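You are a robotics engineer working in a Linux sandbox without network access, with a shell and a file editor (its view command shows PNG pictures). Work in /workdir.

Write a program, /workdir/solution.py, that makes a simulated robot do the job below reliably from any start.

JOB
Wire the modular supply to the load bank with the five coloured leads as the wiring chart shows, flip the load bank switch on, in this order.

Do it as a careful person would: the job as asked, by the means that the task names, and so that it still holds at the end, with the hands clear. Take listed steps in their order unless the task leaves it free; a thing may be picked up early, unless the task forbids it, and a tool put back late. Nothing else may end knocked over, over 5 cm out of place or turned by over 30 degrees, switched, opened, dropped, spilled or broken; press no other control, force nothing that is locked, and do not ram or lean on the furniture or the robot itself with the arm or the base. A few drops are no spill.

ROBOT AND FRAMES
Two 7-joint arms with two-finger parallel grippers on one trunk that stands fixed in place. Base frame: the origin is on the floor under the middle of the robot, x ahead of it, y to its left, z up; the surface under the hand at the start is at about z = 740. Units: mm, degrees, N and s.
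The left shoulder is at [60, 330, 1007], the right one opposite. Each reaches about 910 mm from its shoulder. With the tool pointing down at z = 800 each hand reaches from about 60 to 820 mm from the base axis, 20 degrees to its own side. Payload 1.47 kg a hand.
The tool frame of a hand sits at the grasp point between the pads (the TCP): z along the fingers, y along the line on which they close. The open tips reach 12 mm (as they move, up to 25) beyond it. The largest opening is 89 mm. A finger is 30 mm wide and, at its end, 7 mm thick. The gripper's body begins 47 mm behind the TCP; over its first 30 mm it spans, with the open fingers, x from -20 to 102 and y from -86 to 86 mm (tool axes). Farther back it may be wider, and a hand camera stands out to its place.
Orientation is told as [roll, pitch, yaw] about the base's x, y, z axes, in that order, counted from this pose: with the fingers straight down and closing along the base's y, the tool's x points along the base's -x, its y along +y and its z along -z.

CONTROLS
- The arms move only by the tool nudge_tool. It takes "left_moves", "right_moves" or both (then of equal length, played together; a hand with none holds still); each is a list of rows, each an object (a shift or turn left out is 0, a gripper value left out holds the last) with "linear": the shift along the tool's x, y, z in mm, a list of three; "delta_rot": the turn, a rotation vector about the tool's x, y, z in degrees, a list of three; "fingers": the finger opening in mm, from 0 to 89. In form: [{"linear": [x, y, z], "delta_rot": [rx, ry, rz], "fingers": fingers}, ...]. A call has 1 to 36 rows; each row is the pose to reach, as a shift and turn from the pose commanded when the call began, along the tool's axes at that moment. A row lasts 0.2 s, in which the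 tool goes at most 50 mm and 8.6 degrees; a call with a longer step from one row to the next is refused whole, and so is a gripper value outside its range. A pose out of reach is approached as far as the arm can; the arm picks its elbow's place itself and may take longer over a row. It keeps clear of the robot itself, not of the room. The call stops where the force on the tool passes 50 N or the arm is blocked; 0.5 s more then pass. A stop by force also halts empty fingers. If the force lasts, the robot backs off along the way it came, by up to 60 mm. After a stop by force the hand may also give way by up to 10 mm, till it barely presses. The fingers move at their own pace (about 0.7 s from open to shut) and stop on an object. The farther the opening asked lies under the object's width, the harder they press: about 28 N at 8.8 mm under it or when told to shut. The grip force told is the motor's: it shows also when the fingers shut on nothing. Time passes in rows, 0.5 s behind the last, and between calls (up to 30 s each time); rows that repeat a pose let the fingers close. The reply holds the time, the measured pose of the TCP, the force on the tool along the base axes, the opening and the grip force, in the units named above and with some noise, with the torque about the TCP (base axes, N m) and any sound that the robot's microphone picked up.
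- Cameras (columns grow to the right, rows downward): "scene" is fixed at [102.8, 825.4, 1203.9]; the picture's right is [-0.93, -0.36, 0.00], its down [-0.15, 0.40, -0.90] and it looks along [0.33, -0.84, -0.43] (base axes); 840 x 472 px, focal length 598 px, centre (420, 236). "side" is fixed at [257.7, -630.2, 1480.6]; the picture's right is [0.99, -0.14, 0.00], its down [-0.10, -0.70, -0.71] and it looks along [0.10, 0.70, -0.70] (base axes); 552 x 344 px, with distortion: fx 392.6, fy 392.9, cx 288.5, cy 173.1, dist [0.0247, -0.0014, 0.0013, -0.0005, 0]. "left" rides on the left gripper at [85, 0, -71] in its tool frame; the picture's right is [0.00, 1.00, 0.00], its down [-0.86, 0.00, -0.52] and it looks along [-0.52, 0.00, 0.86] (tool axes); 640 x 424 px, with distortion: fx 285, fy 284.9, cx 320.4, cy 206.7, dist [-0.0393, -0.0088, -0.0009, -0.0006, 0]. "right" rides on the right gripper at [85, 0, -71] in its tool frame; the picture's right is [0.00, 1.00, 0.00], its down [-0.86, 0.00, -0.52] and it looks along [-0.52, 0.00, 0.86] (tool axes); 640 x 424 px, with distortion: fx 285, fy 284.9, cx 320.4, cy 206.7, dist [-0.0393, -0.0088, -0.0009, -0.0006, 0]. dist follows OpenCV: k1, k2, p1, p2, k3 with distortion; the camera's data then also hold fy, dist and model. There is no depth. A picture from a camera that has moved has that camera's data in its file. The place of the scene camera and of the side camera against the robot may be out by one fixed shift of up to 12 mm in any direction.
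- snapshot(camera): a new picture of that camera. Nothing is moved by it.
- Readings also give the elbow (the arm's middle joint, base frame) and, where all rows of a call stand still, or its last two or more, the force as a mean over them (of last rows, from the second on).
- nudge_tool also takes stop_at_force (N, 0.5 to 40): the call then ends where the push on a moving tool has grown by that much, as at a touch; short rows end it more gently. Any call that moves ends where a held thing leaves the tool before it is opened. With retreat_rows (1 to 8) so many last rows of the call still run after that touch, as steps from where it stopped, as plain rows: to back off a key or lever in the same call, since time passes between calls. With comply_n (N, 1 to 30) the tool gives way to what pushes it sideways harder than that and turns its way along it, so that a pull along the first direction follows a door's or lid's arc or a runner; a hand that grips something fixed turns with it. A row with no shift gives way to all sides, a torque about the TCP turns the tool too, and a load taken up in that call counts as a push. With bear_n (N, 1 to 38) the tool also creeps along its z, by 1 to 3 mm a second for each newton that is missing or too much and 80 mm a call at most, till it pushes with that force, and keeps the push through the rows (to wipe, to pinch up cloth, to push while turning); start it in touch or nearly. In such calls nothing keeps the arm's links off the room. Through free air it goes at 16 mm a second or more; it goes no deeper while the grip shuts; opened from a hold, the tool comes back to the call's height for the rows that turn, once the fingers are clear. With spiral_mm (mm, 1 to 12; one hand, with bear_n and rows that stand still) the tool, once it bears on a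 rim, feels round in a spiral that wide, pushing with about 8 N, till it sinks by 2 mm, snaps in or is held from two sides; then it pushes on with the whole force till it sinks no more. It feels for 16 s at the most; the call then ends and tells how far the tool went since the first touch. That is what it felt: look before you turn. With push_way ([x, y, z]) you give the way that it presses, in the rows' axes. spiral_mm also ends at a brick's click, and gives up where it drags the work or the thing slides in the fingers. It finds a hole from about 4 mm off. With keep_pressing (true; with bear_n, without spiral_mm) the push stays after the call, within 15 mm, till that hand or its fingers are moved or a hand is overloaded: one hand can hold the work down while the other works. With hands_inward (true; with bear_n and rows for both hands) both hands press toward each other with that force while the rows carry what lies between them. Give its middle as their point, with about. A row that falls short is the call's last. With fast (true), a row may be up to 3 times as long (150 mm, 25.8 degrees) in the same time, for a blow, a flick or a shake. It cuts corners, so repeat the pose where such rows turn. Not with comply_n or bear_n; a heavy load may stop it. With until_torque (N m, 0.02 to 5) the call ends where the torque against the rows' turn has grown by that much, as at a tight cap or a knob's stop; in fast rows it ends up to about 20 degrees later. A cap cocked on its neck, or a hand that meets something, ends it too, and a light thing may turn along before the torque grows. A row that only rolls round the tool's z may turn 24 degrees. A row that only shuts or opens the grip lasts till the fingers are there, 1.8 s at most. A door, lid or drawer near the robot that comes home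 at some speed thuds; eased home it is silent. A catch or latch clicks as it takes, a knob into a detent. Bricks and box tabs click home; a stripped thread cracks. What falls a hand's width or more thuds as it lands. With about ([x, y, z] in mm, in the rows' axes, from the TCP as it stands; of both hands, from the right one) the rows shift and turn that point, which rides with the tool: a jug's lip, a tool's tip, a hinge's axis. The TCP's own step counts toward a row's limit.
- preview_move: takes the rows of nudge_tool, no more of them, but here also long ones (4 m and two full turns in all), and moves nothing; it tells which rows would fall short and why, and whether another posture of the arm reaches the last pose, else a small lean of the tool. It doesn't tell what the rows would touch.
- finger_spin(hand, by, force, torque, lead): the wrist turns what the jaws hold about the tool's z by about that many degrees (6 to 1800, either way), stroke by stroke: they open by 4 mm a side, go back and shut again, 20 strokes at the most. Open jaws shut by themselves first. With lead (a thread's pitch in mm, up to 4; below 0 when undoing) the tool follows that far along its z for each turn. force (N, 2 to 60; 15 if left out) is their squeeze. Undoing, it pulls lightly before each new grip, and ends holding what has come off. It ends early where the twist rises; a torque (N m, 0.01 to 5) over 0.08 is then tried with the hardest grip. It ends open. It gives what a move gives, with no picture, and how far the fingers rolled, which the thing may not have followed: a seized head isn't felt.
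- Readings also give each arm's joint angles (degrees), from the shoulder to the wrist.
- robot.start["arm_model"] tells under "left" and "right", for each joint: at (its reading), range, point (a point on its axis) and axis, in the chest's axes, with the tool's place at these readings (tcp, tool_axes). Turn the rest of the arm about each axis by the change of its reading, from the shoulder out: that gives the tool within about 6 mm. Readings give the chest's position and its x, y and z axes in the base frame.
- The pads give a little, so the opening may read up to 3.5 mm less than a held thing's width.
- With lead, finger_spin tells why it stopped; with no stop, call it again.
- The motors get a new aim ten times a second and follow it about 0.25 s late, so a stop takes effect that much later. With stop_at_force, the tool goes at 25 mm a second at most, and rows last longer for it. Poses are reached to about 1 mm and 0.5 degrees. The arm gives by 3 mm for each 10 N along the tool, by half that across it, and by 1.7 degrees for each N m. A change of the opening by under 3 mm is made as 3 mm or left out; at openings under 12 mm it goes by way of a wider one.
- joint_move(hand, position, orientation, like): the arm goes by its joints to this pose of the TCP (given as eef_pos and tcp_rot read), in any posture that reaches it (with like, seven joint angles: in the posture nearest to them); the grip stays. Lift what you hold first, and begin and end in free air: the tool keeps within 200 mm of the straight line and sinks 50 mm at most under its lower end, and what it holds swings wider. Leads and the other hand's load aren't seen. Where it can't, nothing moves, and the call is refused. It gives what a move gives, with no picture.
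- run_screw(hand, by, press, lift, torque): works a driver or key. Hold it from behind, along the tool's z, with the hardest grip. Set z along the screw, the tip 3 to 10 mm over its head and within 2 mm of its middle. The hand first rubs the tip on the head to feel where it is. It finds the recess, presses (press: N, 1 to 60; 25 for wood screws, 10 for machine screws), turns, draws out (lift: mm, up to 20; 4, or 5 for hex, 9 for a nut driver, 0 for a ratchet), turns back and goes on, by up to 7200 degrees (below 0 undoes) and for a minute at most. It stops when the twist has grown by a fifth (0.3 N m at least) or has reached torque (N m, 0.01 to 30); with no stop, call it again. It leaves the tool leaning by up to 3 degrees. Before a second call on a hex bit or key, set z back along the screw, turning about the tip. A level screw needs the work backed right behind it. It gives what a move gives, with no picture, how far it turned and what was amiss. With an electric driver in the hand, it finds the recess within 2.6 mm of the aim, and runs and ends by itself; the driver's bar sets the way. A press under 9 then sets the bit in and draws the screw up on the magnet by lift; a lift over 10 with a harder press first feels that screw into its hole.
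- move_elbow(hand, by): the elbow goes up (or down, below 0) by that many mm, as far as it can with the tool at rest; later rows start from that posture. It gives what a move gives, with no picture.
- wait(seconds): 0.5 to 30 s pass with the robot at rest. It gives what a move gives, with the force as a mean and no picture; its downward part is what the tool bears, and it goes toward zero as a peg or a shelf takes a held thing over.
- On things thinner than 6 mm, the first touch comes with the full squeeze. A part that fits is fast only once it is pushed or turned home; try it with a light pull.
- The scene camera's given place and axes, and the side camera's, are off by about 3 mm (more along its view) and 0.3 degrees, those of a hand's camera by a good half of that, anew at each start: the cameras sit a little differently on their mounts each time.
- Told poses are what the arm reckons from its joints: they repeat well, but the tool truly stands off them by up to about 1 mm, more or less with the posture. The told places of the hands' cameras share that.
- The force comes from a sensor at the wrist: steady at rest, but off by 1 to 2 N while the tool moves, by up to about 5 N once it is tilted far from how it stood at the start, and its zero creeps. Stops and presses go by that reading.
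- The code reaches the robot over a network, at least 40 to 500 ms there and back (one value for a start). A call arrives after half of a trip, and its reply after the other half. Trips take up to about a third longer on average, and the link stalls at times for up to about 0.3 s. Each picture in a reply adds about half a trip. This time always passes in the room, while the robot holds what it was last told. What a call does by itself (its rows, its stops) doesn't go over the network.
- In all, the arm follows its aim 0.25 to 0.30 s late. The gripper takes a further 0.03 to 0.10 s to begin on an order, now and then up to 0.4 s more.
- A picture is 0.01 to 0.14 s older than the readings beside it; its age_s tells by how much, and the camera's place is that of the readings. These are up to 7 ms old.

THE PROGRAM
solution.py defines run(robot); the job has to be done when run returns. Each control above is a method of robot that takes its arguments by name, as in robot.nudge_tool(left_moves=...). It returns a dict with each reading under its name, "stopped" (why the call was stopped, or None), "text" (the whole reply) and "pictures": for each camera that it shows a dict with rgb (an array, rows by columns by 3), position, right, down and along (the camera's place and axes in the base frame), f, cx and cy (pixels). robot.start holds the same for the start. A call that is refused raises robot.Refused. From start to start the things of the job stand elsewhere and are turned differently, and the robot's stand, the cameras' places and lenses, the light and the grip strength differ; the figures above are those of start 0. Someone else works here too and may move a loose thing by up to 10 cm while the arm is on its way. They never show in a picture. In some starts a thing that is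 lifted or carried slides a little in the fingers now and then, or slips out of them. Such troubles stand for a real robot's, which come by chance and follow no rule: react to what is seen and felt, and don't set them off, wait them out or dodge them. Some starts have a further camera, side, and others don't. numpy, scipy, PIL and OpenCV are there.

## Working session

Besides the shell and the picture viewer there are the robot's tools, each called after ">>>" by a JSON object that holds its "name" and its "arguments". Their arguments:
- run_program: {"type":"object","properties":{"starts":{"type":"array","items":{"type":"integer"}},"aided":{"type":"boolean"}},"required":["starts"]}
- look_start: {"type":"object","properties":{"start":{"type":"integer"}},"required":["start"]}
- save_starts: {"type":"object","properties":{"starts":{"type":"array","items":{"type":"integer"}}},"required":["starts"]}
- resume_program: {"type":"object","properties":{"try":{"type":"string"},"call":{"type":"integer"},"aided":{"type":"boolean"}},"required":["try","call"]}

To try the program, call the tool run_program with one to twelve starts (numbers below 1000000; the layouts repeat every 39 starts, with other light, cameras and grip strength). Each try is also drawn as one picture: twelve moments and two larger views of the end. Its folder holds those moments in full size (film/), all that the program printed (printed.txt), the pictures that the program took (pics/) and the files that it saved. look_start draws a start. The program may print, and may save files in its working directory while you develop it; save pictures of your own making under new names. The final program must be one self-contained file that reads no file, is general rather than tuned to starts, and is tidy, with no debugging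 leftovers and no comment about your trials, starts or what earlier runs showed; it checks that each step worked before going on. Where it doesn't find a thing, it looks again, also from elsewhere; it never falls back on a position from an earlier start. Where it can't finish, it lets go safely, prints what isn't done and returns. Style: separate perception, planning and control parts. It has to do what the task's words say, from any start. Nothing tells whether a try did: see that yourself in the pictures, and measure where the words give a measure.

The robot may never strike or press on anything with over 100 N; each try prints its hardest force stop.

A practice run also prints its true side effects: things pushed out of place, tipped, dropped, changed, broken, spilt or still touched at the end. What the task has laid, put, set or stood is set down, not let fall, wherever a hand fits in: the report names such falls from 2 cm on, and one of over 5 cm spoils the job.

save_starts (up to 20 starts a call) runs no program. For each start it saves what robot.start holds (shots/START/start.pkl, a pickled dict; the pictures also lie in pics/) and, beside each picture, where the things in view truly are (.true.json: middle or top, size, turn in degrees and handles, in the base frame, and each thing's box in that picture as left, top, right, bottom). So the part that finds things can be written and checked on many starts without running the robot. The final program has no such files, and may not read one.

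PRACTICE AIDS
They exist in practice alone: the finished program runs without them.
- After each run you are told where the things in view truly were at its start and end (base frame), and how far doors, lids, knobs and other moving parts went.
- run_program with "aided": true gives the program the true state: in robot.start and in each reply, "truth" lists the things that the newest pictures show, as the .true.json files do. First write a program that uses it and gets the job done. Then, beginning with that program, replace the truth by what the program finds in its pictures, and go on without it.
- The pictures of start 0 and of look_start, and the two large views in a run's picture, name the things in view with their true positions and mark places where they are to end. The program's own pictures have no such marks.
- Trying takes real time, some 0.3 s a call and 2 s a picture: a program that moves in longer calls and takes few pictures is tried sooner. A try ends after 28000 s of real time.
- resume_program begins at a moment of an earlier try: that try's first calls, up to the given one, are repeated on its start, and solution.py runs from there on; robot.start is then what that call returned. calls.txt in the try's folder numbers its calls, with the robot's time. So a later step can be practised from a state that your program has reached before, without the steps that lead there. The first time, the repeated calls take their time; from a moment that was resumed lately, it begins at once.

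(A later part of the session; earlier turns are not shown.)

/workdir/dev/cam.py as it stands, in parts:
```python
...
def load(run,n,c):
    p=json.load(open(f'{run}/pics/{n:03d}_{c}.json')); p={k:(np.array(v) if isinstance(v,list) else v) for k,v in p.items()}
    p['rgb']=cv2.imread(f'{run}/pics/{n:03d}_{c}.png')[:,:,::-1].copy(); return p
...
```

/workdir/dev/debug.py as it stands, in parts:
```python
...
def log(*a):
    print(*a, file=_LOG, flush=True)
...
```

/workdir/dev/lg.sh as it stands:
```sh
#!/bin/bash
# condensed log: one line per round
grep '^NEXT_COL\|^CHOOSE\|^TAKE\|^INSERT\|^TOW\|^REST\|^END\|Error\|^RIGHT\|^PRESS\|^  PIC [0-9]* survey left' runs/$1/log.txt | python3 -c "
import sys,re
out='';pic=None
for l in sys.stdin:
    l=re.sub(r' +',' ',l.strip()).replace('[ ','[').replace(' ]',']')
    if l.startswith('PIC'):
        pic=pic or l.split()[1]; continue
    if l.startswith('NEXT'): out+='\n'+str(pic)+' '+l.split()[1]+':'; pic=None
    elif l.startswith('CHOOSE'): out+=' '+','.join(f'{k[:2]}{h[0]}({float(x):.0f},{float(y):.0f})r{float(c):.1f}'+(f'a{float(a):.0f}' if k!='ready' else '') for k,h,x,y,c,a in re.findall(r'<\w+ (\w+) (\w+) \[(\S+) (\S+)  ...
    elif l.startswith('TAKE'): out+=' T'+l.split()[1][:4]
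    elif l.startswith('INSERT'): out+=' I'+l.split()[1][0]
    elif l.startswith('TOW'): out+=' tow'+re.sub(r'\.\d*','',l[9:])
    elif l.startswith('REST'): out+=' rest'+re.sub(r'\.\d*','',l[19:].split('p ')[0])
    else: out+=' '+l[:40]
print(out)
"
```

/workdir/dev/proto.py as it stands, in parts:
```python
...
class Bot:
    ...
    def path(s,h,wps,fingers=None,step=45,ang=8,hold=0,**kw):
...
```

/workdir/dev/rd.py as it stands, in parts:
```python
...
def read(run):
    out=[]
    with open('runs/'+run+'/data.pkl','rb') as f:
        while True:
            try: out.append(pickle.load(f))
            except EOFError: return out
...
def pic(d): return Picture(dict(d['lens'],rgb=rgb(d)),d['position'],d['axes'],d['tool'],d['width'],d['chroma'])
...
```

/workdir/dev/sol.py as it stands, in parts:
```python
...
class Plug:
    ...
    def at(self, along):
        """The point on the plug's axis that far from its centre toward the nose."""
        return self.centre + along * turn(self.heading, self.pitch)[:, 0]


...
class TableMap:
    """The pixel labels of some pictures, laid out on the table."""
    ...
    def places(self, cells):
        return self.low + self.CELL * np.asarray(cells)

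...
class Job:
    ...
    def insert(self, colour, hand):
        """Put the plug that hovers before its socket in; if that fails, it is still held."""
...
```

```bash
cd /workdir && for s in 13 17 27 1 3 4 5 6 11 12 14; do echo "== $s"; dev/lg.sh 013_start$s | tail -n +2; done | cut -c1-170
```

```text
== 13
9 white: col(-35,13)r0.0a128,rer(-143,-275)r0.0 tow [-118 -121] T4.40
16 yellow: rel(-57,276)r0.0,rer(-243,-84)r0.2 T16.8 T16.8 IT IT
28 red: bol(-71,122)r0.1a-16,cor(-203,-291)r0.0a24 T17.2 rest [-168 106 7] h 430 
35 blue: rel(-145,207)r0.0,rer(-80,-240)r0.0 T17.2 T17.2 IT IT
47 white: rel(-127,68)r2.5,rer(-183,-335)r0.1 T16.0 TNone
55 white: cor(-76,-199)r0.0a288,rer(-172,-345)r0.0 tow [12 -48] T4.40
62 white: cor(-71,-203)r0.0a216,rer(-171,-379)r0.0 tow [17 -46] T3.60
69 white: rel(-145,-43)r0.6,rer(-174,-400)r0.0 T14.5 rest [-89 -6 7] h 120 
76 orange: rel(-246,304)r0.0,rer(-227,-148)r0.0 T17.2 T17.2 IT IT
88 red: rel(-160,97)r0.8,rer(-215,-342)r0.0 T16.8 T16.8 IT IT
100 white: rel(-127,-23)r0.7,rer(-173,-399)r0.0 T14.5 rest [-220 12 7] h 121 
107 white: rel(-180,-8)r0.2,rer(-175,-398)r0.0 T14.8 rest [-214 -3 7] h 129 
114 white: rel(-206,-5)r0.0,rer(-156,-397)r0.0 T17.2 T17.2 IT IT END 619.2 real 1212.9924256801605 cpu 23
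== 17
9 yellow: rel(-4,332)r0.0,cor(-21,-6)r0.3a96 tow [-140 2] T4.40
16 red: bol(-60,162)r0.0a7,rer(-30,-288)r0.0 T18.4 rest [-128 79 7] h 93 
23 yellow: rel(-38,308)r0.0,rer(-115,-99)r0.4 T16.8 T18.4 rest [-157 -75 7] h 298 
31 red: rel(-128,73)r0.0,rer(-25,-345)r0.0 T17.2 T17.2 IT IT
43 yellow: rel(-38,308)r0.0,rer(-175,-81)r0.0 T17.2 T17.2 IT IF rest [-42 -71 7] h 360 
55 yellow: rer(-45,-76)r0.0 T16.8 IT
64 blue: rel(-72,236)r0.0,rer(-135,-212)r0.0 T16.8 T16.8 IT IT
76 white: rel(-184,280)r0.0,rer(-197,-171)r0.0 T16.8 T17.2 IT IT
88 orange: rel(-243,212)r0.0,rer(-234,-238)r0.0 T16.8 T16.8 IT IT END 558.7 real 816.5115931034088 cpu 19.
== 27
9 blue: col(-266,-2)r0.0a48,rer(-242,-354)r0.0 tow [107 22] T3.60
16 red: rel(-13,253)r0.0,cor(-30,-2)r0.0a184 tow [-195 40] T4.00
23 yellow: rel(-98,292)r0.0,rer(-134,-137)r0.5 T17.2 T17.2 IT IT
35 red: col(-116,133)r0.0a88 tow [-80 1] T3.60
41 red: rel(-140,156)r0.0 T17.2 IT
50 red: rer(-60,-48)r0.3 TNone
56 red: cor(-135,-18)r0.0a64 tow [-64 47] T4.00
62 red: rer(-136,-17)r0.0 T17.2 IT
71 blue: rel(-211,116)r0.5,rer(-235,-322)r0.0 T17.2 T16.8 IT IT
83 white: rel(-58,329)r0.0,rer(-202,-88)r0.3 T17.2 T16.8 IT IT
95 orange: rel(-226,283)r0.0,rer(-177,-165)r0.0 T17.2 T16.8 IT IT END 682.9 real 1046.156541109085 cpu 22.
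== 1
9 red: bol(-65,129)r0.0a7,rer(-106,-318)r0.0 T18.0 rest [-75 106 7] h 70 
16 red: rel(-77,100)r0.0,rer(-106,-339)r0.0 T17.2 T17.2 IT IT
28 blue: rel(-146,122)r0.1,rer(-143,-328)r0.0 T16.8 T17.2 IT IT
40 yellow: rel(-94,218)r0.0,rer(-111,-231)r0.0 T17.2 T17.2 IT IT
52 white: rel(-214,284)r0.0,rer(-217,-165)r0.7 T16.8 T17.2 IT IT
64 orange: rel(-254,183)r0.0,rer(-220,-265)r0.0 T17.2 T17.2 IT IT END 357.7 real 606.36825299263 cpu 12.78
== 3
9 red: bol(-54,125)r0.0a18,rer(-98,-311)r0.0 T18.4 rest [-149 141 7] h 83 
16 red: rel(-148,136)r0.0,rer(-96,-306)r0.0 T17.2 T16.8 IT IT
28 yellow: rel(-107,235)r0.6,rer(-112,-213)r0.0 T17.2 T16.8 IT IT
40 blue: rel(-80,328)r0.0,rer(-154,-103)r0.0 T16.8 T17.2 IT IT
53 white: rel(-196,232)r0.6,rer(-175,-216)r0.0 T16.8 T16.8 IT IT
65 orange: rel(-172,326)r0.0,rer(-242,-118)r0.0 T16.8 T16.8 IT IT END 429.0 real 686.7779915332794 cpu 13.
== 4
9 yellow: rel(-68,301)r0.0,bor(-54,-150)r0.0a7 T18.5 rest [-135 -126 7] h 273 
16 yellow: rel(-68,313)r0.0,rer(-135,-124)r0.0 T17.3 T16.8 IT IT
28 red: rel(-96,108)r0.0,rer(-88,-343)r0.0 T17.3 T17.3 IT IT
40 blue: rel(-140,157)r0.0,rer(-201,-289)r0.0 T17.3 T16.8 IT IT
52 orange: rel(-229,168)r0.0,rer(-151,-272)r0.0 T16.8 T16.8 IT IT
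64 white: rel(-196,279)r0.0,rer(-218,-169)r0.0 T17.3 T17.3 IT IT END 450.3 real 685.5749406814575 cpu 12.
== 5
9 yellow: bol(-54,160)r0.7a7,rer(-9,-289)r0.0 TNone
16 yellow: col(-30,-1)r0.0a152,rer(-9,-289)r0.0 tow [-198 -22] T4.50
23 yellow: rel(-137,99)r0.2,rer(-59,-251)r0.0 T16.8 T16.8 IT IT
35 red: rel(-54,265)r0.0,rer(-66,-185)r0.0 T17.2 T16.8 IT IT
47 blue: rel(-151,165)r0.0,rer(-97,-282)r0.0 T17.2 T16.8 IT IT
59 white: rel(-186,222)r0.0,rer(-180,-229)r0.0 T16.8 T16.8 IT IT
71 orange: rel(-245,230)r0.0,rer(-234,-217)r0.0 T17.2 T16.8 IT IT END 490.1 real 711.5745961666107 cpu 15.
== 6
9 red: bol(-62,154)r0.0a7,rer(-24,-297)r0.0 T17.7 rest [-88 160 7] h 95 
16 red: rel(-88,155)r0.2,rer(-24,-292)r0.0 TNone
23 red: bol(-90,178)r0.0a-16,rer(-24,-292)r0.0 T16.7 rest [-88 161 7] h 96 
30 red: bol(-91,178)r0.0a-16,rer(-24,-292)r0.0 T17.3 rest [-89 162 7] h 97 
37 red: bol(-93,178)r0.0a-16,rer(-24,-292)r0.0 T17.3 IT
47 red: rel(-87,223)r0.0 T16.7 IT
56 yellow: rel(-102,111)r0.0,rer(-118,-340)r0.0 T16.7 T17.3 IT IT
68 blue: rel(-159,290)r0.0,rer(-149,-161)r0.0 T16.7 T16.7 IT IT
80 white: rel(-190,116)r0.5,rer(-173,-336)r0.0 T16.7 T16.7 IT IT
92 orange: rel(-202,234)r0.0,rer(-245,-215)r0.0 T16.7 T16.7 IT IT END 470.4 real 721.7327904701233 cpu 21.
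== 11
9 yellow: bol(-33,230)r0.0a-16,rer(-34,-245)r0.2 T18.5 rest [-85 213 7] h 449 
16 yellow: rel(-87,209)r0.0,bor(-33,-249)r0.0a-4 T16.9 rest [-94 -244 7] h 273 
23 yellow: rel(-87,210)r0.0,rer(-95,-239)r0.0 T17.2 T17.2 IT IT
35 white: rel(-144,341)r0.0,rer(-115,-107)r0.7 T17.2 T16.9 IT IT
47 red: rel(-92,140)r0.0,rer(-51,-310)r0.0 T17.2 T17.2 IT IT
59 blue: rel(-179,124)r0.0,rer(-151,-325)r0.0 T17.2 T16.9 IT IT
71 orange: rel(-190,273)r0.0,rer(-243,-176)r0.0 T17.2 T16.9 IT IT END 400.1 real 743.1874489784241 cpu 15.
== 12
9 red: rel(-70,135)r0.0,rer(-36,-314)r0.0 T17.2 T16.8 IT
20 red: bol(-62,219)r0.0a7 T17.6 rest [-85 223 7] h 68 
26 red: rel(-87,219)r0.0 T16.8 IT
35 yellow: rel(-118,172)r0.2,rer(-107,-279)r0.0 T17.2 T17.2 IT
46 yellow: rer(-107,-223)r0.0 T17.2 IT
55 blue: rel(-150,255)r0.0,rer(-155,-195)r0.0 T17.2 T16.8 IT IT
67 white: rel(-201,209)r0.0,rer(-189,-241)r0.0 T16.8 T16.8 IT IT
79 orange: rel(-265,185)r0.3,rer(-260,-265)r0.0 T16.8 T17.2 IT IT END 546.7 real 813.5751388072968 cpu 16.
== 14
9 red: rel(-1,249)r0.0,bor(-45,-223)r0.0a-16 T18.4 rest [-155 -177 7] h 290 
16 red: bol(-4,252)r0.0a-4,rer(-158,-178)r0.0 T17.6 rest [-76 247 7] h 69 
23 yellow: rel(-113,116)r0.5,rer(-50,-332)r0.0 T17.2 T17.2 IT IT
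35 red: rel(-78,235)r0.0,rer(-164,-206)r0.0 T16.8 T16.8 IT IT
47 blue: rel(-161,161)r0.4,rer(-91,-281)r0.0 T17.2 T16.8 IT IT
59 white: rel(-172,324)r0.0,rer(-185,-126)r0.0 T17.2 T16.8 IT IT
71 orange: rel(-249,136)r0.0,rer(-227,-315)r0.0 T17.2 T16.8 IT IT END 452.8 real 762.4414722919464 cpu 15.
```

```bash
cd /workdir && python3 dev/rd.py 013_start15 9-14 3 0.75 v/a.png; cat dev/mp.py; python3 dev/mp.py 013_start15:9; ls -t v | head -3; sed -n 495,503p runs/013_start15/log.txt | cut -c1-260; sed -n 8650,8660p runs/013_start15/log.txt | cut -c1-260
```

```text
import sys; sys.path.insert(0,'dev')
from rd import *
ims=[]
for a in sys.argv[1:]:
    run,i=a.split(':'); D=read(run); i=int(i); m=TableMap([pic(d) for d in D[i:i+4]])
    ims.append(drawmap(m,{c:m.lead(c,[]) for c in COLOURS},1.05))
cv2.imwrite('v/a.png',mont(ims,2,1))
a.png
S.pkl
b.png
  PIC 131 insert right
PLUG_IN_HAND <plug [-36.  -64.1  56.7] h -0.1 p -6.2 s 1.21> ahead 7.0 tool [-43.1 -64.1  85.7   0.1  -0.2  -0.1] TRUE [-33.  -64.1  55. ] h -1.0 tilt 99 z [784.0, 805.0]
    mv 446.0 insert right [-33.8 -64.6  67.9   0.    5.    0. ] err [ 0.5  0.4  1.3  0.2  0.1 -0.1] F [-0.4 -0.1 -0.3] w 16.7 g 27.7 J7 -145.6  
    mv 447.2 trim right [-34.3 -65.   66.6   0.    5.    0. ] err [ 0.5  0.3  1.2  0.2  0.1 -0.1] F [-0.4 -0.1 -0.3] w 16.7 g 27.8 J7 -145.7  
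    mv 448.7 insert right [-12.3 -65.   66.6   0.    5.    0. ] err [-16.5   0.4   1.    0.1   0.2   0.2] F [-1.7 -0.4 -0.3] w 16.7 g 28.1 J7 -146.0  stopped in row 1 (right hand): the force on the tool changed by as muc
    mv 449.9 push_home right [-24.3 -64.7  68.7   0.    5.    0. ] err [-4.2  0.1 -0.9  0.2  0.7  0. ] F [-9.1 -0.6  1.2] w 16.7 g 27.8 J7 -146.3  
    mv 452.3 push_home right [-19.8 -64.8  70.1  -0.2   4.3   0. ] err [ 0.1 -0.2 -0.2  0.1 -0.3 -0.2] F [-0.1  0.   0. ] w 0.0 g 22.5 J7 -145.4  
    mv 453.5 push_home right [-15.3 -64.8  71.2  -0.1   5.3   0.2] err [-2.2  0.5  0.2  0.  -0.1  0.2] F [-4.8 -0.7  1.3] w 0.0 g 22.7 J7 -146.6  
    mv 454.8 push_home right [-10.8 -64.9  72.7   0.    5.1  -0.2] err [-6.7  0.7 -1.4 -0.1  0.4  0.4] F [-1.5 -0.2  0.6] w 0.0 g 22.5 J7 -146.6  stopped in row 2 (left hand): the arm was blocked (forearm on somethin
    mv 11363.1 push_home right [23.9 25.4 76.   0.   5.   0. ] err [-0.3  0.2 -0.4 -0.2  0.4  0.1] F [-0.3  0.  -0.3] w 0.0 g 23.5 J7 -124.8  
PUSH_HOME 42.30 
    mv 11364.4 insert right [ 7.9 25.4 76.   0.   5.   0. ] err [-0.3  0.7 -1.1 -0.2  0.3  0.1] F [-0.5 -0.1 -0.6] w 0.0 g 23.1 J7 -123.5  stopped in row 2 (left hand): the arm was blocked (upper arm on someth
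    mv 11367.0 insert right [-43.4 -64.6  84.    0.    0.    0. ] err [51.6 91.  -8.8 -0.1  5.3  0.2] F [ 0.1  0.3 -0.4] w 0.0 g 22.8 J7 -123.5  stopped in row 3 (left hand): the arm was blocked (upper arm on someth
INSERT False yellow right
    mv 11368.5 rise right [ 11.   26.4 135.    0.    0.    0.2] err [-0.2  0.7 -2.3  0.2  0.3  0. ] F [-0.5 -0.1 -0.2] w 0.0 g 22.7 J7 -122.6  stopped in row 3 (left hand): the arm was blocked (forearm on somethin
    mv 11370.4 check_seats left [-25. 125. 135.   0.   0.   0.] err [-182.   166.4  155.4  -42.4   18.1   57.8] F [1.5 1.  0. ] w 88.4 g 0.0 J7 -103.0  stopped in row 2 (left hand): the arm was blocked (upper arm on someth
    mv 11370.4 check_seats right [ -25. -125.  135.    0.    0.    0.] err [ 35.7 152.7  -2.6   0.4   0.5   0.2] F [-0.1  0.  -0.5] w 88.7 g 0.0 J7 -122.7  stopped in row 2 (left hand): the arm was blocked (upper arm on someth
  PIC 132 check_seats left
  PIC 133 check_seats right
    mv 11373.2 survey left [-45. 200. 275.   0.  12.   0.] err [-162.    88.1   16.9  -43.2    6.2   56.9] F [1.9 0.9 0.1] w 88.4 g 0.0 J7 -103.7  stopped in row 2 (left hand): the arm was blocked (upper arm on someth
```

View /workdir/v/a.png

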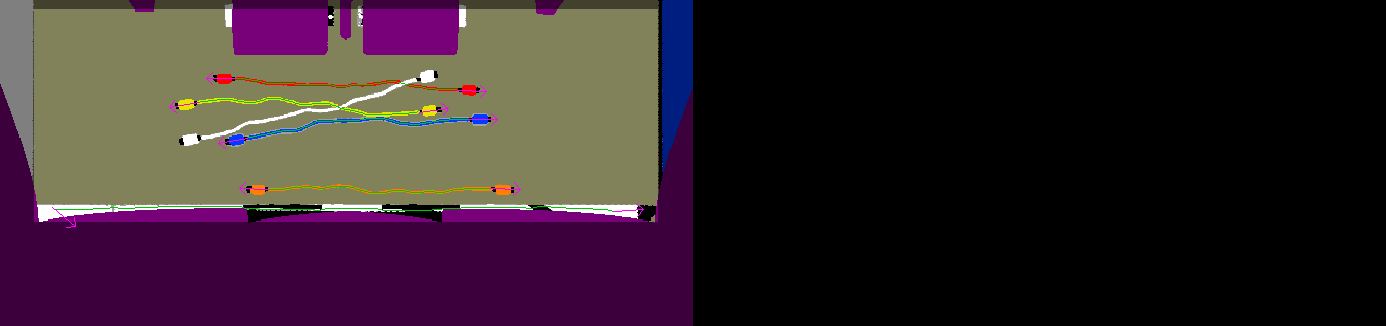

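```bash
cd /workdir && sed -n '330,336p;5000,5002p' runs/013_start15/calls.txt | cut -c1-400; grep -n "push\|left the tool" runs/013_start15/calls.txt | head -3 | cut -c1-300; python3 - <<'EOF'
import pickle,numpy as np
np.set_printoptions(precision=1,suppress=True)
s=pickle.load(open('shots/0/start.pkl','rb'))
m=s['arm_model']['left']
print(type(m)); 
import json
print(json.dumps(m,default=lambda a:np.round(a,2).tolist())[:2500])
EOF
grep -h POSTURE runs/013_start13/log.txt | grep left | cut -c1-170
```

```text
330 471.2 s nudge_tool
331 472.5 s nudge_tool
332 473.8 s nudge_tool
333 475.1 s nudge_tool
334 476.4 s nudge_tool
335 477.7 s nudge_tool
336 479.0 s nudge_tool
5000 6798.4 s nudge_tool
5001 6799.8 s nudge_tool
5002 6801.3 s nudge_tool
<class 'dict'>
{"at": [86.62, -34.6, -47.16, 111.17, -24.66, 93.59, -136.56], "range": [[-175.0, 175.0], [-116.0, 118.0], [-175.0, 175.0], [-3.0, 181.0], [-175.0, 175.0], [-95.0, 178.0], [-175.0, 175.0]], "point": [[60.0, 330.0, 0.0], [60.0, 330.0, 0.0], [50.2, 496.1, 241.2], [90.3, 469.0, 261.4], [357.8, 260.8, 353.3], [357.8, 260.8, 353.3], [413.1, 208.6, 256.3]], "axis": [[0.0, 0.0, -1.0], [0.9983, 0.059, 0.0], [0.0335, -0.5669, -0.8231], [0.6432, 0.6426, -0.4164], [-0.7254, 0.6854, -0.0629], [0.6868, 0.7269, 0.0001], [-0.0002, 0.0, 1.0]], "slides": [false, false, false, false, false, false, false], "tcp": [413.1, 208.6, 106.5], "tool_axes": [[-1.0, -0.0011, -0.0002], [-0.0011, 1.0, 0.0], [0.0002, 0.0, -1.0]]}
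POSTURE 15 left [  39.5  -22.   -21.7  127.7   -3.8   84.2 -159.1] [22.0, 386.0, 1296.8] -> [  39.5  -22.   -21.7  127.7   -3.8   84.2 -159.1] [-116.9  200.3  274.3   -0.
POSTURE 51 left [  35.9  -21.5  -18.7  127.7   -2.8   84.2 -160.1] [20.1, 380.1, 1297.8] -> [  35.9  -21.5  -18.7  127.7   -2.8   84.2 -160.1] [-117.3  200.7  274.3    0.
POSTURE 116 left [  21.4  -20.9   -6.2  128.1    1.    83.7 -164.3] [9.8, 356.0, 1299.2] -> [  39.4  -22.5  -21.4  128.1   -4.    83.9 -158.9] [-118.2  199.7  274.5   -0.
POSTURE 148 left [  38.8  -21.7  -21.   127.6   -3.7   84.4 -159.2] [23.0, 383.9, 1297.0] -> [  38.8  -21.7  -21.   127.6   -3.7   84.4 -159.2] [-117.7  200.3  274.2    0
POSTURE 207 left [  21.2  -20.7   -5.8  127.9    0.8   84.  -164.5] [10.8, 355.2, 1300.0] -> [  38.9  -22.2  -20.7  127.8   -4.    84.3 -159.2] [-118.5  200.   275.6    0
POSTURE 234 left [  30.4  -20.9  -13.8  127.7   -1.4   84.  -162. ] [16.9, 369.9, 1299.0] -> [  30.4  -20.9  -13.8  127.7   -1.4   84.  -162. ] [-116.7  199.9  274.2    0
POSTURE 266 left [  35.9  -21.6  -18.7  127.7   -2.7   84.  -160. ] [19.8, 380.0, 1298.1] -> [  35.9  -21.6  -18.7  127.7   -2.7   84.  -160. ] [-116.6  200.2  274.7   -0
POSTURE 302 left [  39.8  -22.3  -22.1  127.8   -3.8   83.9 -158.9] [22.0, 387.8, 1297.0] -> [  39.8  -22.3  -22.1  127.8   -3.8   83.9 -158.9] [-116.6  200.1  275.1   -0
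POSTURE 338 left [  30.4  -20.7  -13.9  127.5   -1.6   84.2 -162. ] [17.9, 369.0, 1299.0] -> [  30.4  -20.7  -13.9  127.5   -1.6   84.2 -162. ] [-116.6  200.9  274.4    0
POSTURE 404 left [  96.6  -53.9  -57.3  125.3  -33.3   97.8 -126.1] [129.1, 543.0, 1203.0] -> [  39.9  -22.   -21.9  127.7   -3.9   84.3 -158.9] [-117.4  200.   274.5    
POSTURE 466 left [  24.   -20.6   -8.4  127.6    0.5   84.5 -163.7] [12.9, 358.9, 1300.2] -> [  39.8  -22.1  -21.8  127.4   -3.8   84.8 -159. ] [-118.7  199.4  276.2   -0
POSTURE 503 left [  18.1  -20.2   -3.4  127.6    2.    84.3 -165.1] [11.9, 349.2, 1300.0] -> [  39.6  -21.8  -21.6  127.5   -3.8   84.4 -158.9] [-117.3  199.4  274.5    0
POSTURE 535 left [  15.2  -20.1   -0.9  127.5    2.7   84.2 -166.6] [11.0, 344.0, 1300.0] -> [  39.7  -22.1  -21.6  127.8   -4.    84.  -159.2] [-116.9  199.   274.7    0
```

```bash
cd /workdir && cat > dev/tops.py <<'EOF'
import sys,glob,os; sys.path.insert(0,'dev')
from rd import *
for r in sorted(glob.glob('runs/01[013]_*')):
    run=os.path.basename(r)
    if not os.path.exists(r+'/data.pkl'): continue
    D=[]
    with open(r+'/data.pkl','rb') as f:
        for k in range(16): D.append(pickle.load(f))
    I=[i for i,d in enumerate(D) if d['tag']=='survey'][0]
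    m=TableMap([pic(d) for d in D[I:I+4]]); c=m.places(np.argwhere(m.top))
    end=[l for l in open(r+'/log.txt') if l.startswith('END')][0]
    beyond=m.labels[:int((-295+520)/2)]; print(run,c.min(0),c.max(0),end[end.index('origin'):].strip(),np.bincount(beyond.ravel(),minlength=9)[:8])
EOF
python3 dev/tops.py; python3 - <<'EOF'
import json,glob,numpy as np
out=[]
for s in range(39):
    f=glob.glob(f'/workdir/shots/{s}/pics/*scene*.true.json') or glob.glob(f'/workdir/shots/{s}/**/*.true.json',recursive=True)
    P={}
    for g in glob.glob(f'/workdir/shots/{s}/**/*.true.json',recursive=True):
        T=json.load(open(g)); T=T if isinstance(T,list) else T.get('things',T)
        for t in T:
            if 'plug' in t['name']: P[tuple(np.round(t['centre']))]=t['name']
    d=sorted((round(np.hypot(p[0]-60,abs(p[1])-330)),n.split()[0],p) for p,n in P.items())
    if d[0][0]<240: print(s,len(P),d[0])
EOF
```

```text
010_start10 [-286. -592.] [ 80. 594.] origin [488.1  90.1 740. ] 0.0 [   0    0    0    0 1439   10 1197  104]
010_start7 [-286. -592.] [ 80. 592.] origin [487.6  -9.7 740. ] 0.0 [   0    0    0    0 1566   11 1291  111]
010_start8 [-286. -594.] [ 80. 590.] origin [538.   -9.6 740. ] 0.0 [    0     0     0    11 11308   253  5390   764]
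011_start0 [-286. -594.] [ 80. 592.] origin [487.7  39.7 740. ] 0.0 [   0    0    0    0 1685   53 1369   50]
011_start13 [-288. -592.] [ 80. 594.] origin [487.5  39.8 740. ] 0.0 [   0    0    0    0 1529    0 1427  123]
011_start17 [-288. -592.] [ 80. 588.] origin [587.7  40.  740. ] 0.0 [    0     0     0    44 25560   510  5916  1276]
011_start2 [-286. -594.] [ 80. 592.] origin [537.6 -10.2 740. ] 0.0 [   0   32    0    0 9407  402 5484 2342]
011_start27 [-288. -594.] [ 80. 592.] origin [588.3  40.2 740. ] 0.0 [    0   108     0   187 26752   444  5153  1023]
011_start9 [-286. -594.] [ 80. 590.] origin [538.   40.4 740. ] 0.0 [    0     2     0    26 12376   252  4471   863]
013_start1 [-288. -590.] [ 80. 590.] origin [537.6  -8.9 740. ] 0.0 [    0     0     0     0 11641   217  5000  1002]
013_start11 [-288. -594.] [ 80. 590.] origin [487.6  40.5 740. ] 0.0 [   0    0    0    0 1615    7 1472   63]
013_start12 [-288. -592.] [ 80. 590.] origin [588.4  89.5 740. ] 0.0 [    0    86     0    27 25834   443  5622  1131]
013_start13 [-286. -592.] [ 80. 594.] origin [487.2  39.5 740. ] 0.0 [   0    0    0    0 1411    0 1193  113]
013_start14 [-286. -594.] [ 80. 592.] origin [487.7  40.1 740. ] 0.0 [   0    0    0    0 1569   10  989  112]
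013_start15 [-322. -594.] [ 80. 592.] origin [488.   40.1 740. ] 0.0 [   0    0    0    0 1562   21 1138   98]
013_start17 [-288. -592.] [ 80. 588.] origin [587.9  39.9 740. ] 0.0 [    0     0     0    23 25727   429  6079  1257]
013_start27 [-288. -594.] [ 80. 592.] origin [588.3  40.3 740. ] 0.0 [    0   113     0   195 26662   456  5356  1004]
013_start3 [-288. -592.] [ 80. 592.] origin [588.5  88.6 740. ] 0.0 [    0    73     0   115 26771   553  5466  1203]
013_start4 [-286. -594.] [ 80. 590.] origin [488.   89.5 740. ] 0.0 [   0    0    0    0 1665    3 1082   98]
013_start5 [-288. -594.] [ 80. 588.] origin [587.6  40.2 740. ] 0.0 [    0     0     0    72 26358   592  5265   900]
013_start6 [-288. -594.] [ 80. 592.] origin [587.7  39.3 740. ] 0.0 [    0    19     0    25 25230   498  6502  1587]
0 10 (229, 'orange', (np.float64(288.0), np.float64(354.0), np.float64(747.0)))
4 10 (209, 'orange', (np.float64(259.0), np.float64(267.0), np.float64(747.0)))
7 10 (186, 'orange', (np.float64(229.0), np.float64(-253.0), np.float64(747.0)))
10 10 (215, 'orange', (np.float64(266.0), np.float64(391.0), np.float64(747.0)))
13 10 (183, 'orange', (np.float64(242.0), np.float64(349.0), np.float64(747.0)))
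14 10 (208, 'orange', (np.float64(262.0), np.float64(-282.0), np.float64(747.0)))
15 10 (182, 'orange', (np.float64(228.0), np.float64(-259.0), np.float64(747.0)))
16 10 (202, 'orange', (np.float64(261.0), np.float64(347.0), np.float64(747.0)))
18 10 (184, 'orange', (np.float64(240.0), np.float64(291.0), np.float64(747.0)))
19 10 (236, 'orange', (np.float64(278.0), np.float64(-239.0), np.float64(747.0)))
20 10 (231, 'orange', (np.float64(291.0), np.float64(323.0), np.float64(747.0)))
21 10 (168, 'orange', (np.float64(226.0), np.float64(306.0), np.float64(747.0)))
23 10 (203, 'orange', (np.float64(239.0), np.float64(-234.0), np.float64(747.0)))
24 10 (170, 'white', (np.float64(228.0), np.float64(-307.0), np.float64(747.0)))
28 10 (216, 'orange', (np.float64(275.0), np.float64(308.0), np.float64(747.0)))
31 10 (178, 'blue', (np.float64(231.0), np.float64(-282.0), np.float64(747.0)))
32 10 (214, 'orange', (np.float64(263.0), np.float64(263.0), np.float64(747.0)))
33 10 (208, 'orange', (np.float64(248.0), np.float64(242.0), np.float64(747.0)))
35 10 (184, 'orange', (np.float64(244.0), np.float64(318.0), np.float64(747.0)))
36 10 (221, 'orange', (np.float64(261.0), np.float64(-238.0), np.float64(747.0)))
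37 10 (204, 'orange', (np.float64(254.0), np.float64(393.0), np.float64(747.0)))
38 10 (227, 'orange', (np.float64(285.0), np.float64(359.0), np.float64(747.0)))
```

View /workdir/runs/013_start15/film.png

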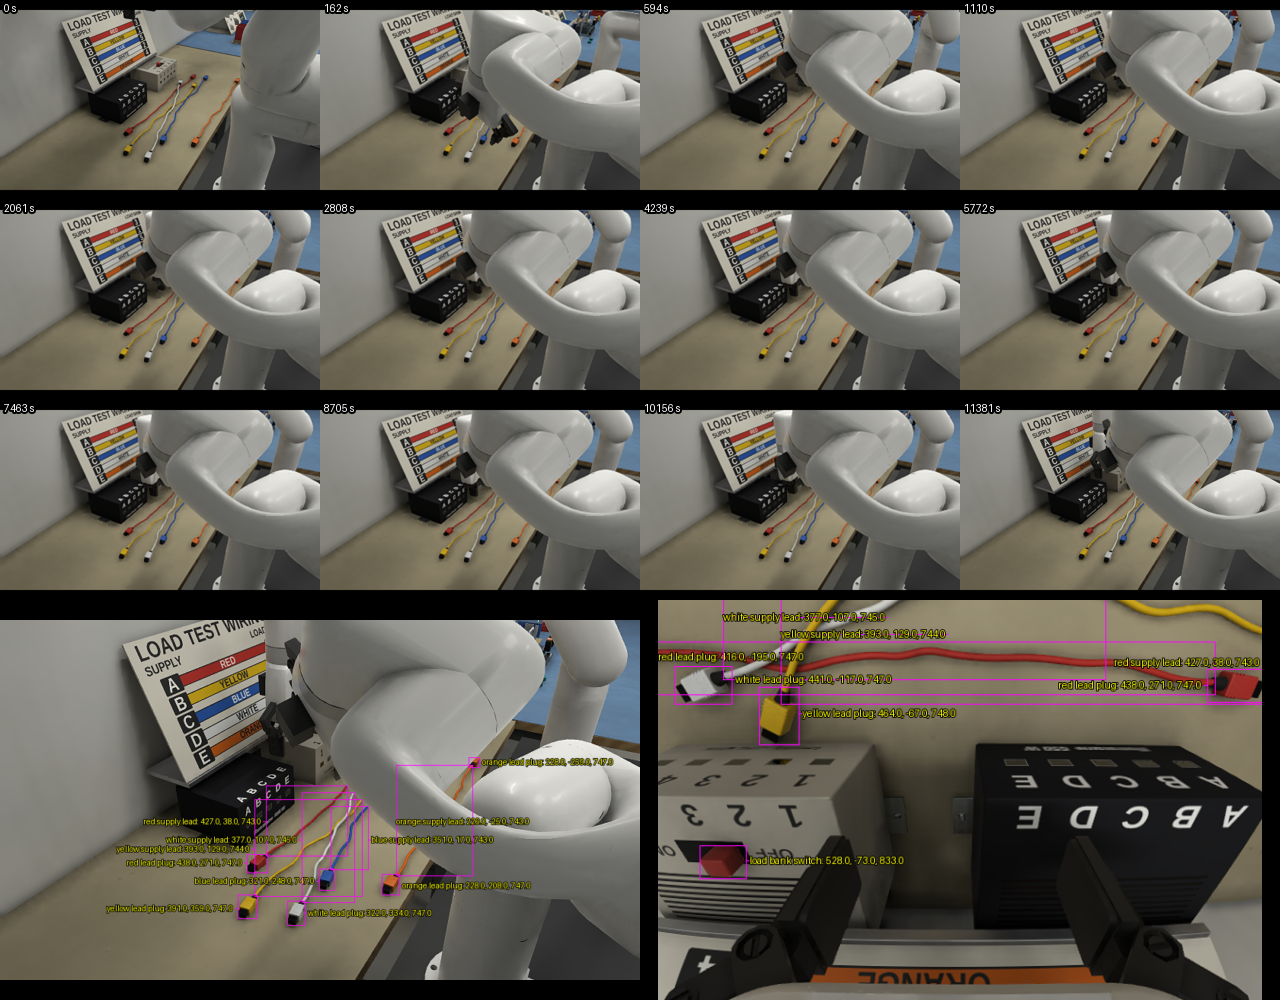

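```bash
cd /workdir && cat > dev/kin.py <<'EOF'
import pickle,numpy as np
from scipy.spatial.transform import Rotation as R
from scipy.optimize import least_squares
np.set_printoptions(precision=1,suppress=True,linewidth=200)
s=pickle.load(open('/workdir/shots/0/start.pkl','rb')); m=s['arm_model']['left']
P=np.array(m['point'])+[0,0,1007]; A=np.array(m['axis']); at=np.array(m['at']); tcp=np.array(m['tcp'])+[0,0,1007]; TA=np.array(m['tool_axes']).T
def fk(q):
    Rm=np.eye(3); t=np.zeros(3); pts=[]
    for k in range(7):
        pts.append(Rm@P[k]+t)
        r=R.from_rotvec(A[k]/np.linalg.norm(A[k])*np.radians(q[k]-at[k])).as_matrix()
        t=t+Rm@(P[k]-r@P[k]); Rm=Rm@r
    return np.array(pts),Rm@tcp+t,Rm@TA
if __name__=='__main__':
    for j4 in (120,140,150,155,160,165,170):
        q=at.copy(); q[3]=j4; p,_,_=fk(q); print(j4,np.linalg.norm(p[4]-p[0]).round())
    print(fk(np.array([21,-100.4,-47,170.3,-48.4,105.3,-79.3])))
    for z in (772,820,875):
      for d in (160,170,180,190,200,210,220,240):
        # planar, elbow up
        f=lambda v:(lambda r:np.r_[r[1][[0,2]]-[60+d,z],100*r[2][0,2]])(fk(np.array([0,v[0],0,v[1],0,v[2],-170])))
        v=least_squares(f,[-20,140,90]).x; p=fk(np.array([0,v[0],0,v[1],0,v[2],-170]))[0]; print(z,d,v,p[3],p[4])
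EOF
python3 dev/kin.py
```

```text
120 431.0
140 342.0
150 293.0
155 268.0
160 243.0
165 217.0
170 191.0
(array([[  60. ,  330. , 1007. ],
       [  60. ,  330. , 1007. ],
       [-209.1,  433.3,  954.1],
       [-201.3,  471.4,  989.3],
       [ 116.5,  454.5, 1138. ],
       [ 116.5,  454.5, 1138. ],
       [ 192.8,  435.4, 1043.1]]), array([196.7, 433.5, 893.4]), array([[-0.1, -1. ,  0. ],
       [-1. ,  0.1, -0. ],
       [ 0. , -0. , -1. ]]))
772 160 [-51.3 191.2  40. ] [-135.7  330.  1231.2] [ 144.   330.  1018.8]
772 170 [-44.5 189.   35.5] [-108.1  330.  1252.6] [ 154.   330.  1018.8]
772 180 [-39.1 186.9  32.2] [ -84.1  330.  1267.4] [ 164.   330.  1018.8]
772 190 [-34.6 184.9  29.7] [ -63.  330. 1278.] [ 174.   330.  1018.8]
772 200 [-30.7 182.9  27.8] [ -44.2  330.  1285.8] [ 184.   330.  1018.8]
772 210 [-27.2 180.9  26.3] [ -27.3  330.  1291.5] [ 194.   330.  1018.8]
772 220 [-24.1 179.   25.2] [ -12.   330.  1295.8] [ 204.   330.  1018.8]
772 240 [-18.8 175.1  23.7] [  15.2  330.  1301.2] [ 224.   330.  1018.8]
820 160 [-68.8 187.3  61.5] [-194.1  330.  1162. ] [ 144.   330.  1066.8]
820 170 [-62.3 185.5  56.8] [-175.1  330.  1189.5] [ 154.   330.  1066.8]
820 180 [-56.6 183.8  52.8] [-155.9  330.  1211.9] [ 164.   330.  1066.8]
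820 190 [-51.6 182.1  49.5] [-136.9  330.  1230.1] [ 174.   330.  1066.8]
820 200 [-47.  180.3  46.7] [-118.6  330.  1245. ] [ 184.   330.  1066.8]
820 210 [-42.9 178.5  44.4] [-101.1  330.  1257.2] [ 194.   330.  1066.8]
820 220 [-39.2 176.7  42.4] [ -84.4  330.  1267.2] [ 204.   330.  1066.8]
820 240 [-32.6 173.1  39.4] [ -53.5  330.  1282.1] [ 224.   330.  1066.8]
875 160 [-73.9 179.4  74.4] [-206.8  330.  1138.9] [ 144.   330.  1121.8]
875 170 [-69.2 178.2  70.9] [-195.1  330.  1160.3] [ 154.   330.  1121.8]
875 180 [-64.7 176.9  67.8] [-182.4  330.  1179.6] [ 164.   330.  1121.8]
875 190 [-60.5 175.6  64.9] [-169.1  330.  1197. ] [ 174.   330.  1121.8]
875 200 [-56.5 174.2  62.3] [-155.3  330.  1212.4] [ 184.   330.  1121.8]
875 210 [-52.7 172.8  60. ] [-141.4  330.  1226.1] [ 194.   330.  1121.8]
875 220 [-49.2 171.3  57.9] [-127.4  330.  1238.2] [ 204.   330.  1121.8]
875 240 [-42.6 168.2  54.4] [ -99.7  330.  1258.1] [ 224.   330.  1121.8]
```

```bash
cd /workdir && sed -n 22,40p runs/013_start15/calls.txt; python3 - <<'EOF'
import pickle
s=pickle.load(open('/workdir/shots/0/start.pkl','rb'))
print([k for k in s]); print(s['chest position'],s['chest axes'])
for n in (5,17,30):
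    s=pickle.load(open(f'/workdir/shots/{n}/start.pkl','rb')); print(s['chest position'],s['arm_model']['left']['point'][0],s['arm_model']['right']['point'][0], s['left_joint angles'], s['right_joint angles'])
EOF
cat > solution.py <<'EOF'
import numpy as np
def run(robot):
    def show(tag, r):
        print(tag, r['clock'], r['stopped'], r['left_eef_pos'], r['left_joint angles'], r['left_elbow'])
    show('start', robot.start)
    for by in (60, 150):
        try: show('elbow', robot.move_elbow(hand='left', by=by))
        except robot.Refused as e: print('refused', e)
    try: show('joint', robot.joint_move(hand='left', position=[370, 240, 1015], orientation=[0, 12, 0], like=[82, -39, -52.5, 126.5, -22.5, 90, -138.8]))
    except robot.Refused as e: print('refused', e)
EOF
```

```text
22 29.4 s nudge_tool
23 29.7 s snapshot
24 30.4 s snapshot
25 34.2 s nudge_tool
26 39.5 s nudge_tool
27 39.8 s snapshot
28 41.0 s nudge_tool
29 42.3 s nudge_tool
30 43.6 s nudge_tool
31 45.3 s nudge_tool
32 46.3 s nudge_tool
33 46.6 s snapshot
34 47.0 s snapshot
35 50.9 s nudge_tool
36 51.2 s snapshot
37 51.6 s snapshot
38 52.9 s joint_move
39 54.1 s joint_move
40 56.0 s nudge_tool
['stopped', 'text', 'clock', 'left_eef_pos', 'left_tcp_rot', 'left_contact_force', 'left_moment', 'left_width', 'left_grip_force', 'left_joint angles', 'left_elbow', 'right_eef_pos', 'right_tcp_rot', 'right_contact_force', 'right_moment', 'right_width', 'right_grip_force', 'right_joint angles', 'right_elbow', 'chest position', 'chest axes', 'pictures', 'arm_model']
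[0.2, -0.1, 1007.0] [[1.0, 0.0004, 0.0], [-0.0004, 1.0, 0.0], [0.0, 0.0, 1.0]]
[0.0, -0.0, 1007.1] [60.0, 330.0, 0.0] [60.0, -330.0, 0.0] [78.1, -31.3, -43.9, 115.9, -21.1, 87.9, -140.3] [58.1, -23.8, -19.9, 114.4, -7.9, 88.2, -140.1]
[0.2, -0.0, 1007.0] [60.0, 330.0, 0.0] [60.0, -330.0, 0.0] [47.6, -20.6, -12.3, 99.7, -4.4, 100.5, -144.7] [60.4, -18.5, -20.9, 97.8, -6.6, 99.5, -140.6]
[-0.1, -0.1, 1006.9] [60.0, 330.0, 0.0] [60.0, -330.0, 0.0] [51.9, -17.7, -14.5, 99.0, -4.4, 98.1, -142.5] [91.4, -39.4, -51.8, 107.8, -30.2, 97.9, -137.8]
```

>>> {"name": "resume_program", "arguments": {"try": "013_start15", "call": 32}}

```text
start 15: the program ran to its end; ended at 50 s after 3 calls; force stops 0; side effects: none; picture: runs/014_start15/film.png
truly, at the start (base frame, mm): red supply lead middle [427.0, 38.0, 743.0]; red lead plug middle [438.0, 271.0, 747.0], turned -3.0 degrees; red lead plug middle [416.0, -195.0, 747.0], turned 178.0 degrees; yellow supply lead middle [386.0, 110.0, 743.0]; yellow lead plug middle [389.0, 342.0, 747.0], turned 9.0 degrees; yellow lead plug middle [377.0, -121.0, 747.0], turned -174.0 degrees; blue supply lead middle [351.0, 17.0, 743.0]; blue lead plug middle [321.0, 248.0, 747.0], turned 11.0 degrees; blue lead plug middle [361.0, -215.0, 747.0], turned -178.0 degrees; white supply lead middle [377.0, 107.0, 745.0]; white lead plug middle [322.0, 334.0, 747.0], turned 11.0 degrees; white lead plug middle [441.0, -117.0, 747.0], turned -165.0 degrees; orange supply lead middle [226.0, -25.0, 743.0]; orange lead plug middle [228.0, 208.0, 747.0], turned 0.0 degrees; orange lead plug middle [228.0, -259.0, 747.0], turned 180.0 degrees; load bank switch middle [528.0, -73.0, 833.0], slid to 0.0 (shut 0.0, open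 24.0)
truly, at the end (base frame, mm): red supply lead middle [427.0, 38.0, 743.0]; red lead plug middle [438.0, 271.0, 747.0], turned -3.0 degrees; red lead plug middle [416.0, -195.0, 747.0], turned 178.0 degrees; yellow supply lead middle [386.0, 110.0, 743.0]; yellow lead plug middle [389.0, 342.0, 747.0], turned 9.0 degrees; yellow lead plug middle [377.0, -121.0, 747.0], turned -174.0 degrees; blue supply lead middle [351.0, 17.0, 743.0]; blue lead plug middle [321.0, 248.0, 747.0], turned 11.0 degrees; blue lead plug middle [361.0, -215.0, 747.0], turned -178.0 degrees; white supply lead middle [377.0, 107.0, 745.0]; white lead plug middle [322.0, 334.0, 747.0], turned 11.0 degrees; white lead plug middle [441.0, -117.0, 747.0], turned -165.0 degrees; orange supply lead middle [226.0, -25.0, 743.0]; orange lead plug middle [228.0, 208.0, 747.0], turned 0.0 degrees; orange lead plug middle [228.0, -259.0, 747.0], turned 180.0 degrees; load bank switch middle [528.0, -73.0, 833.0], slid to 0.0 (shut 0.0, open 24.0)
truly, parts that move: load bank switch slides from 0 (shut) to 24 (open) mm: 0 at the start, 0 to 0 on the way, 0 at the end
start 46.3 stopped in row 2 (left hand): the arm was blocked; the commanded pose is now the measured one [192.4, 438.1, 892.3] [21.3, -100.5, -47.0, 170.1, -49.0, 106.9, -77.7] [-201.1, 473.0, 989.0]
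elbow 47.4 stopped (left hand): the arm was blocked (forearm on something outside); the commanded pose is now the measured one [194.9, 435.5, 893.6] [21.1, -100.5, -47.0, 170.0, -48.5, 106.1, -78.4] [-201.0, 472.2, 988.9]
elbow 48.4 stopped (left hand): the arm was blocked (forearm on something outside); the commanded pose is now the measured one [198.4, 432.8, 893.9] [21.1, -100.4, -47.1, 170.1, -48.2, 105.2, -79.1] [-201.0, 472.2, 988.9]
joint 49.5 stopped (left hand): the arm was blocked (forearm on something outside); the commanded pose is now the measured one [199.9, 432.7, 896.1] [21.3, -100.2, -47.5, 169.5, -47.9, 104.9, -79.5] [-200.9, 473.1, 990.0]
```

```bash
cd /workdir && ls runs/014_start15/ runs/014_start15/film | head -30; python3 - <<'EOF'
import cv2,glob,numpy as np
ims=[cv2.resize(cv2.imread(f),(690,430)) for f in sorted(glob.glob('/workdir/shots/*/pics/*side.png'))[:4]]
cv2.imwrite('/workdir/v/a.png',np.vstack([np.hstack(ims[:2]),np.hstack(ims[2:4])]))
EOF
```

```text
runs/014_start15/:
calls.txt
film
film.png
printed.txt
solution.py

runs/014_start15/film:
00_0s.png
01_5s.png
02_5s.png
03_10s.png
04_17s.png
05_26s.png
06_26s.png
07_34s.png
08_40s.png
09_45s.png
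10_45s.png
11_50s.png
```

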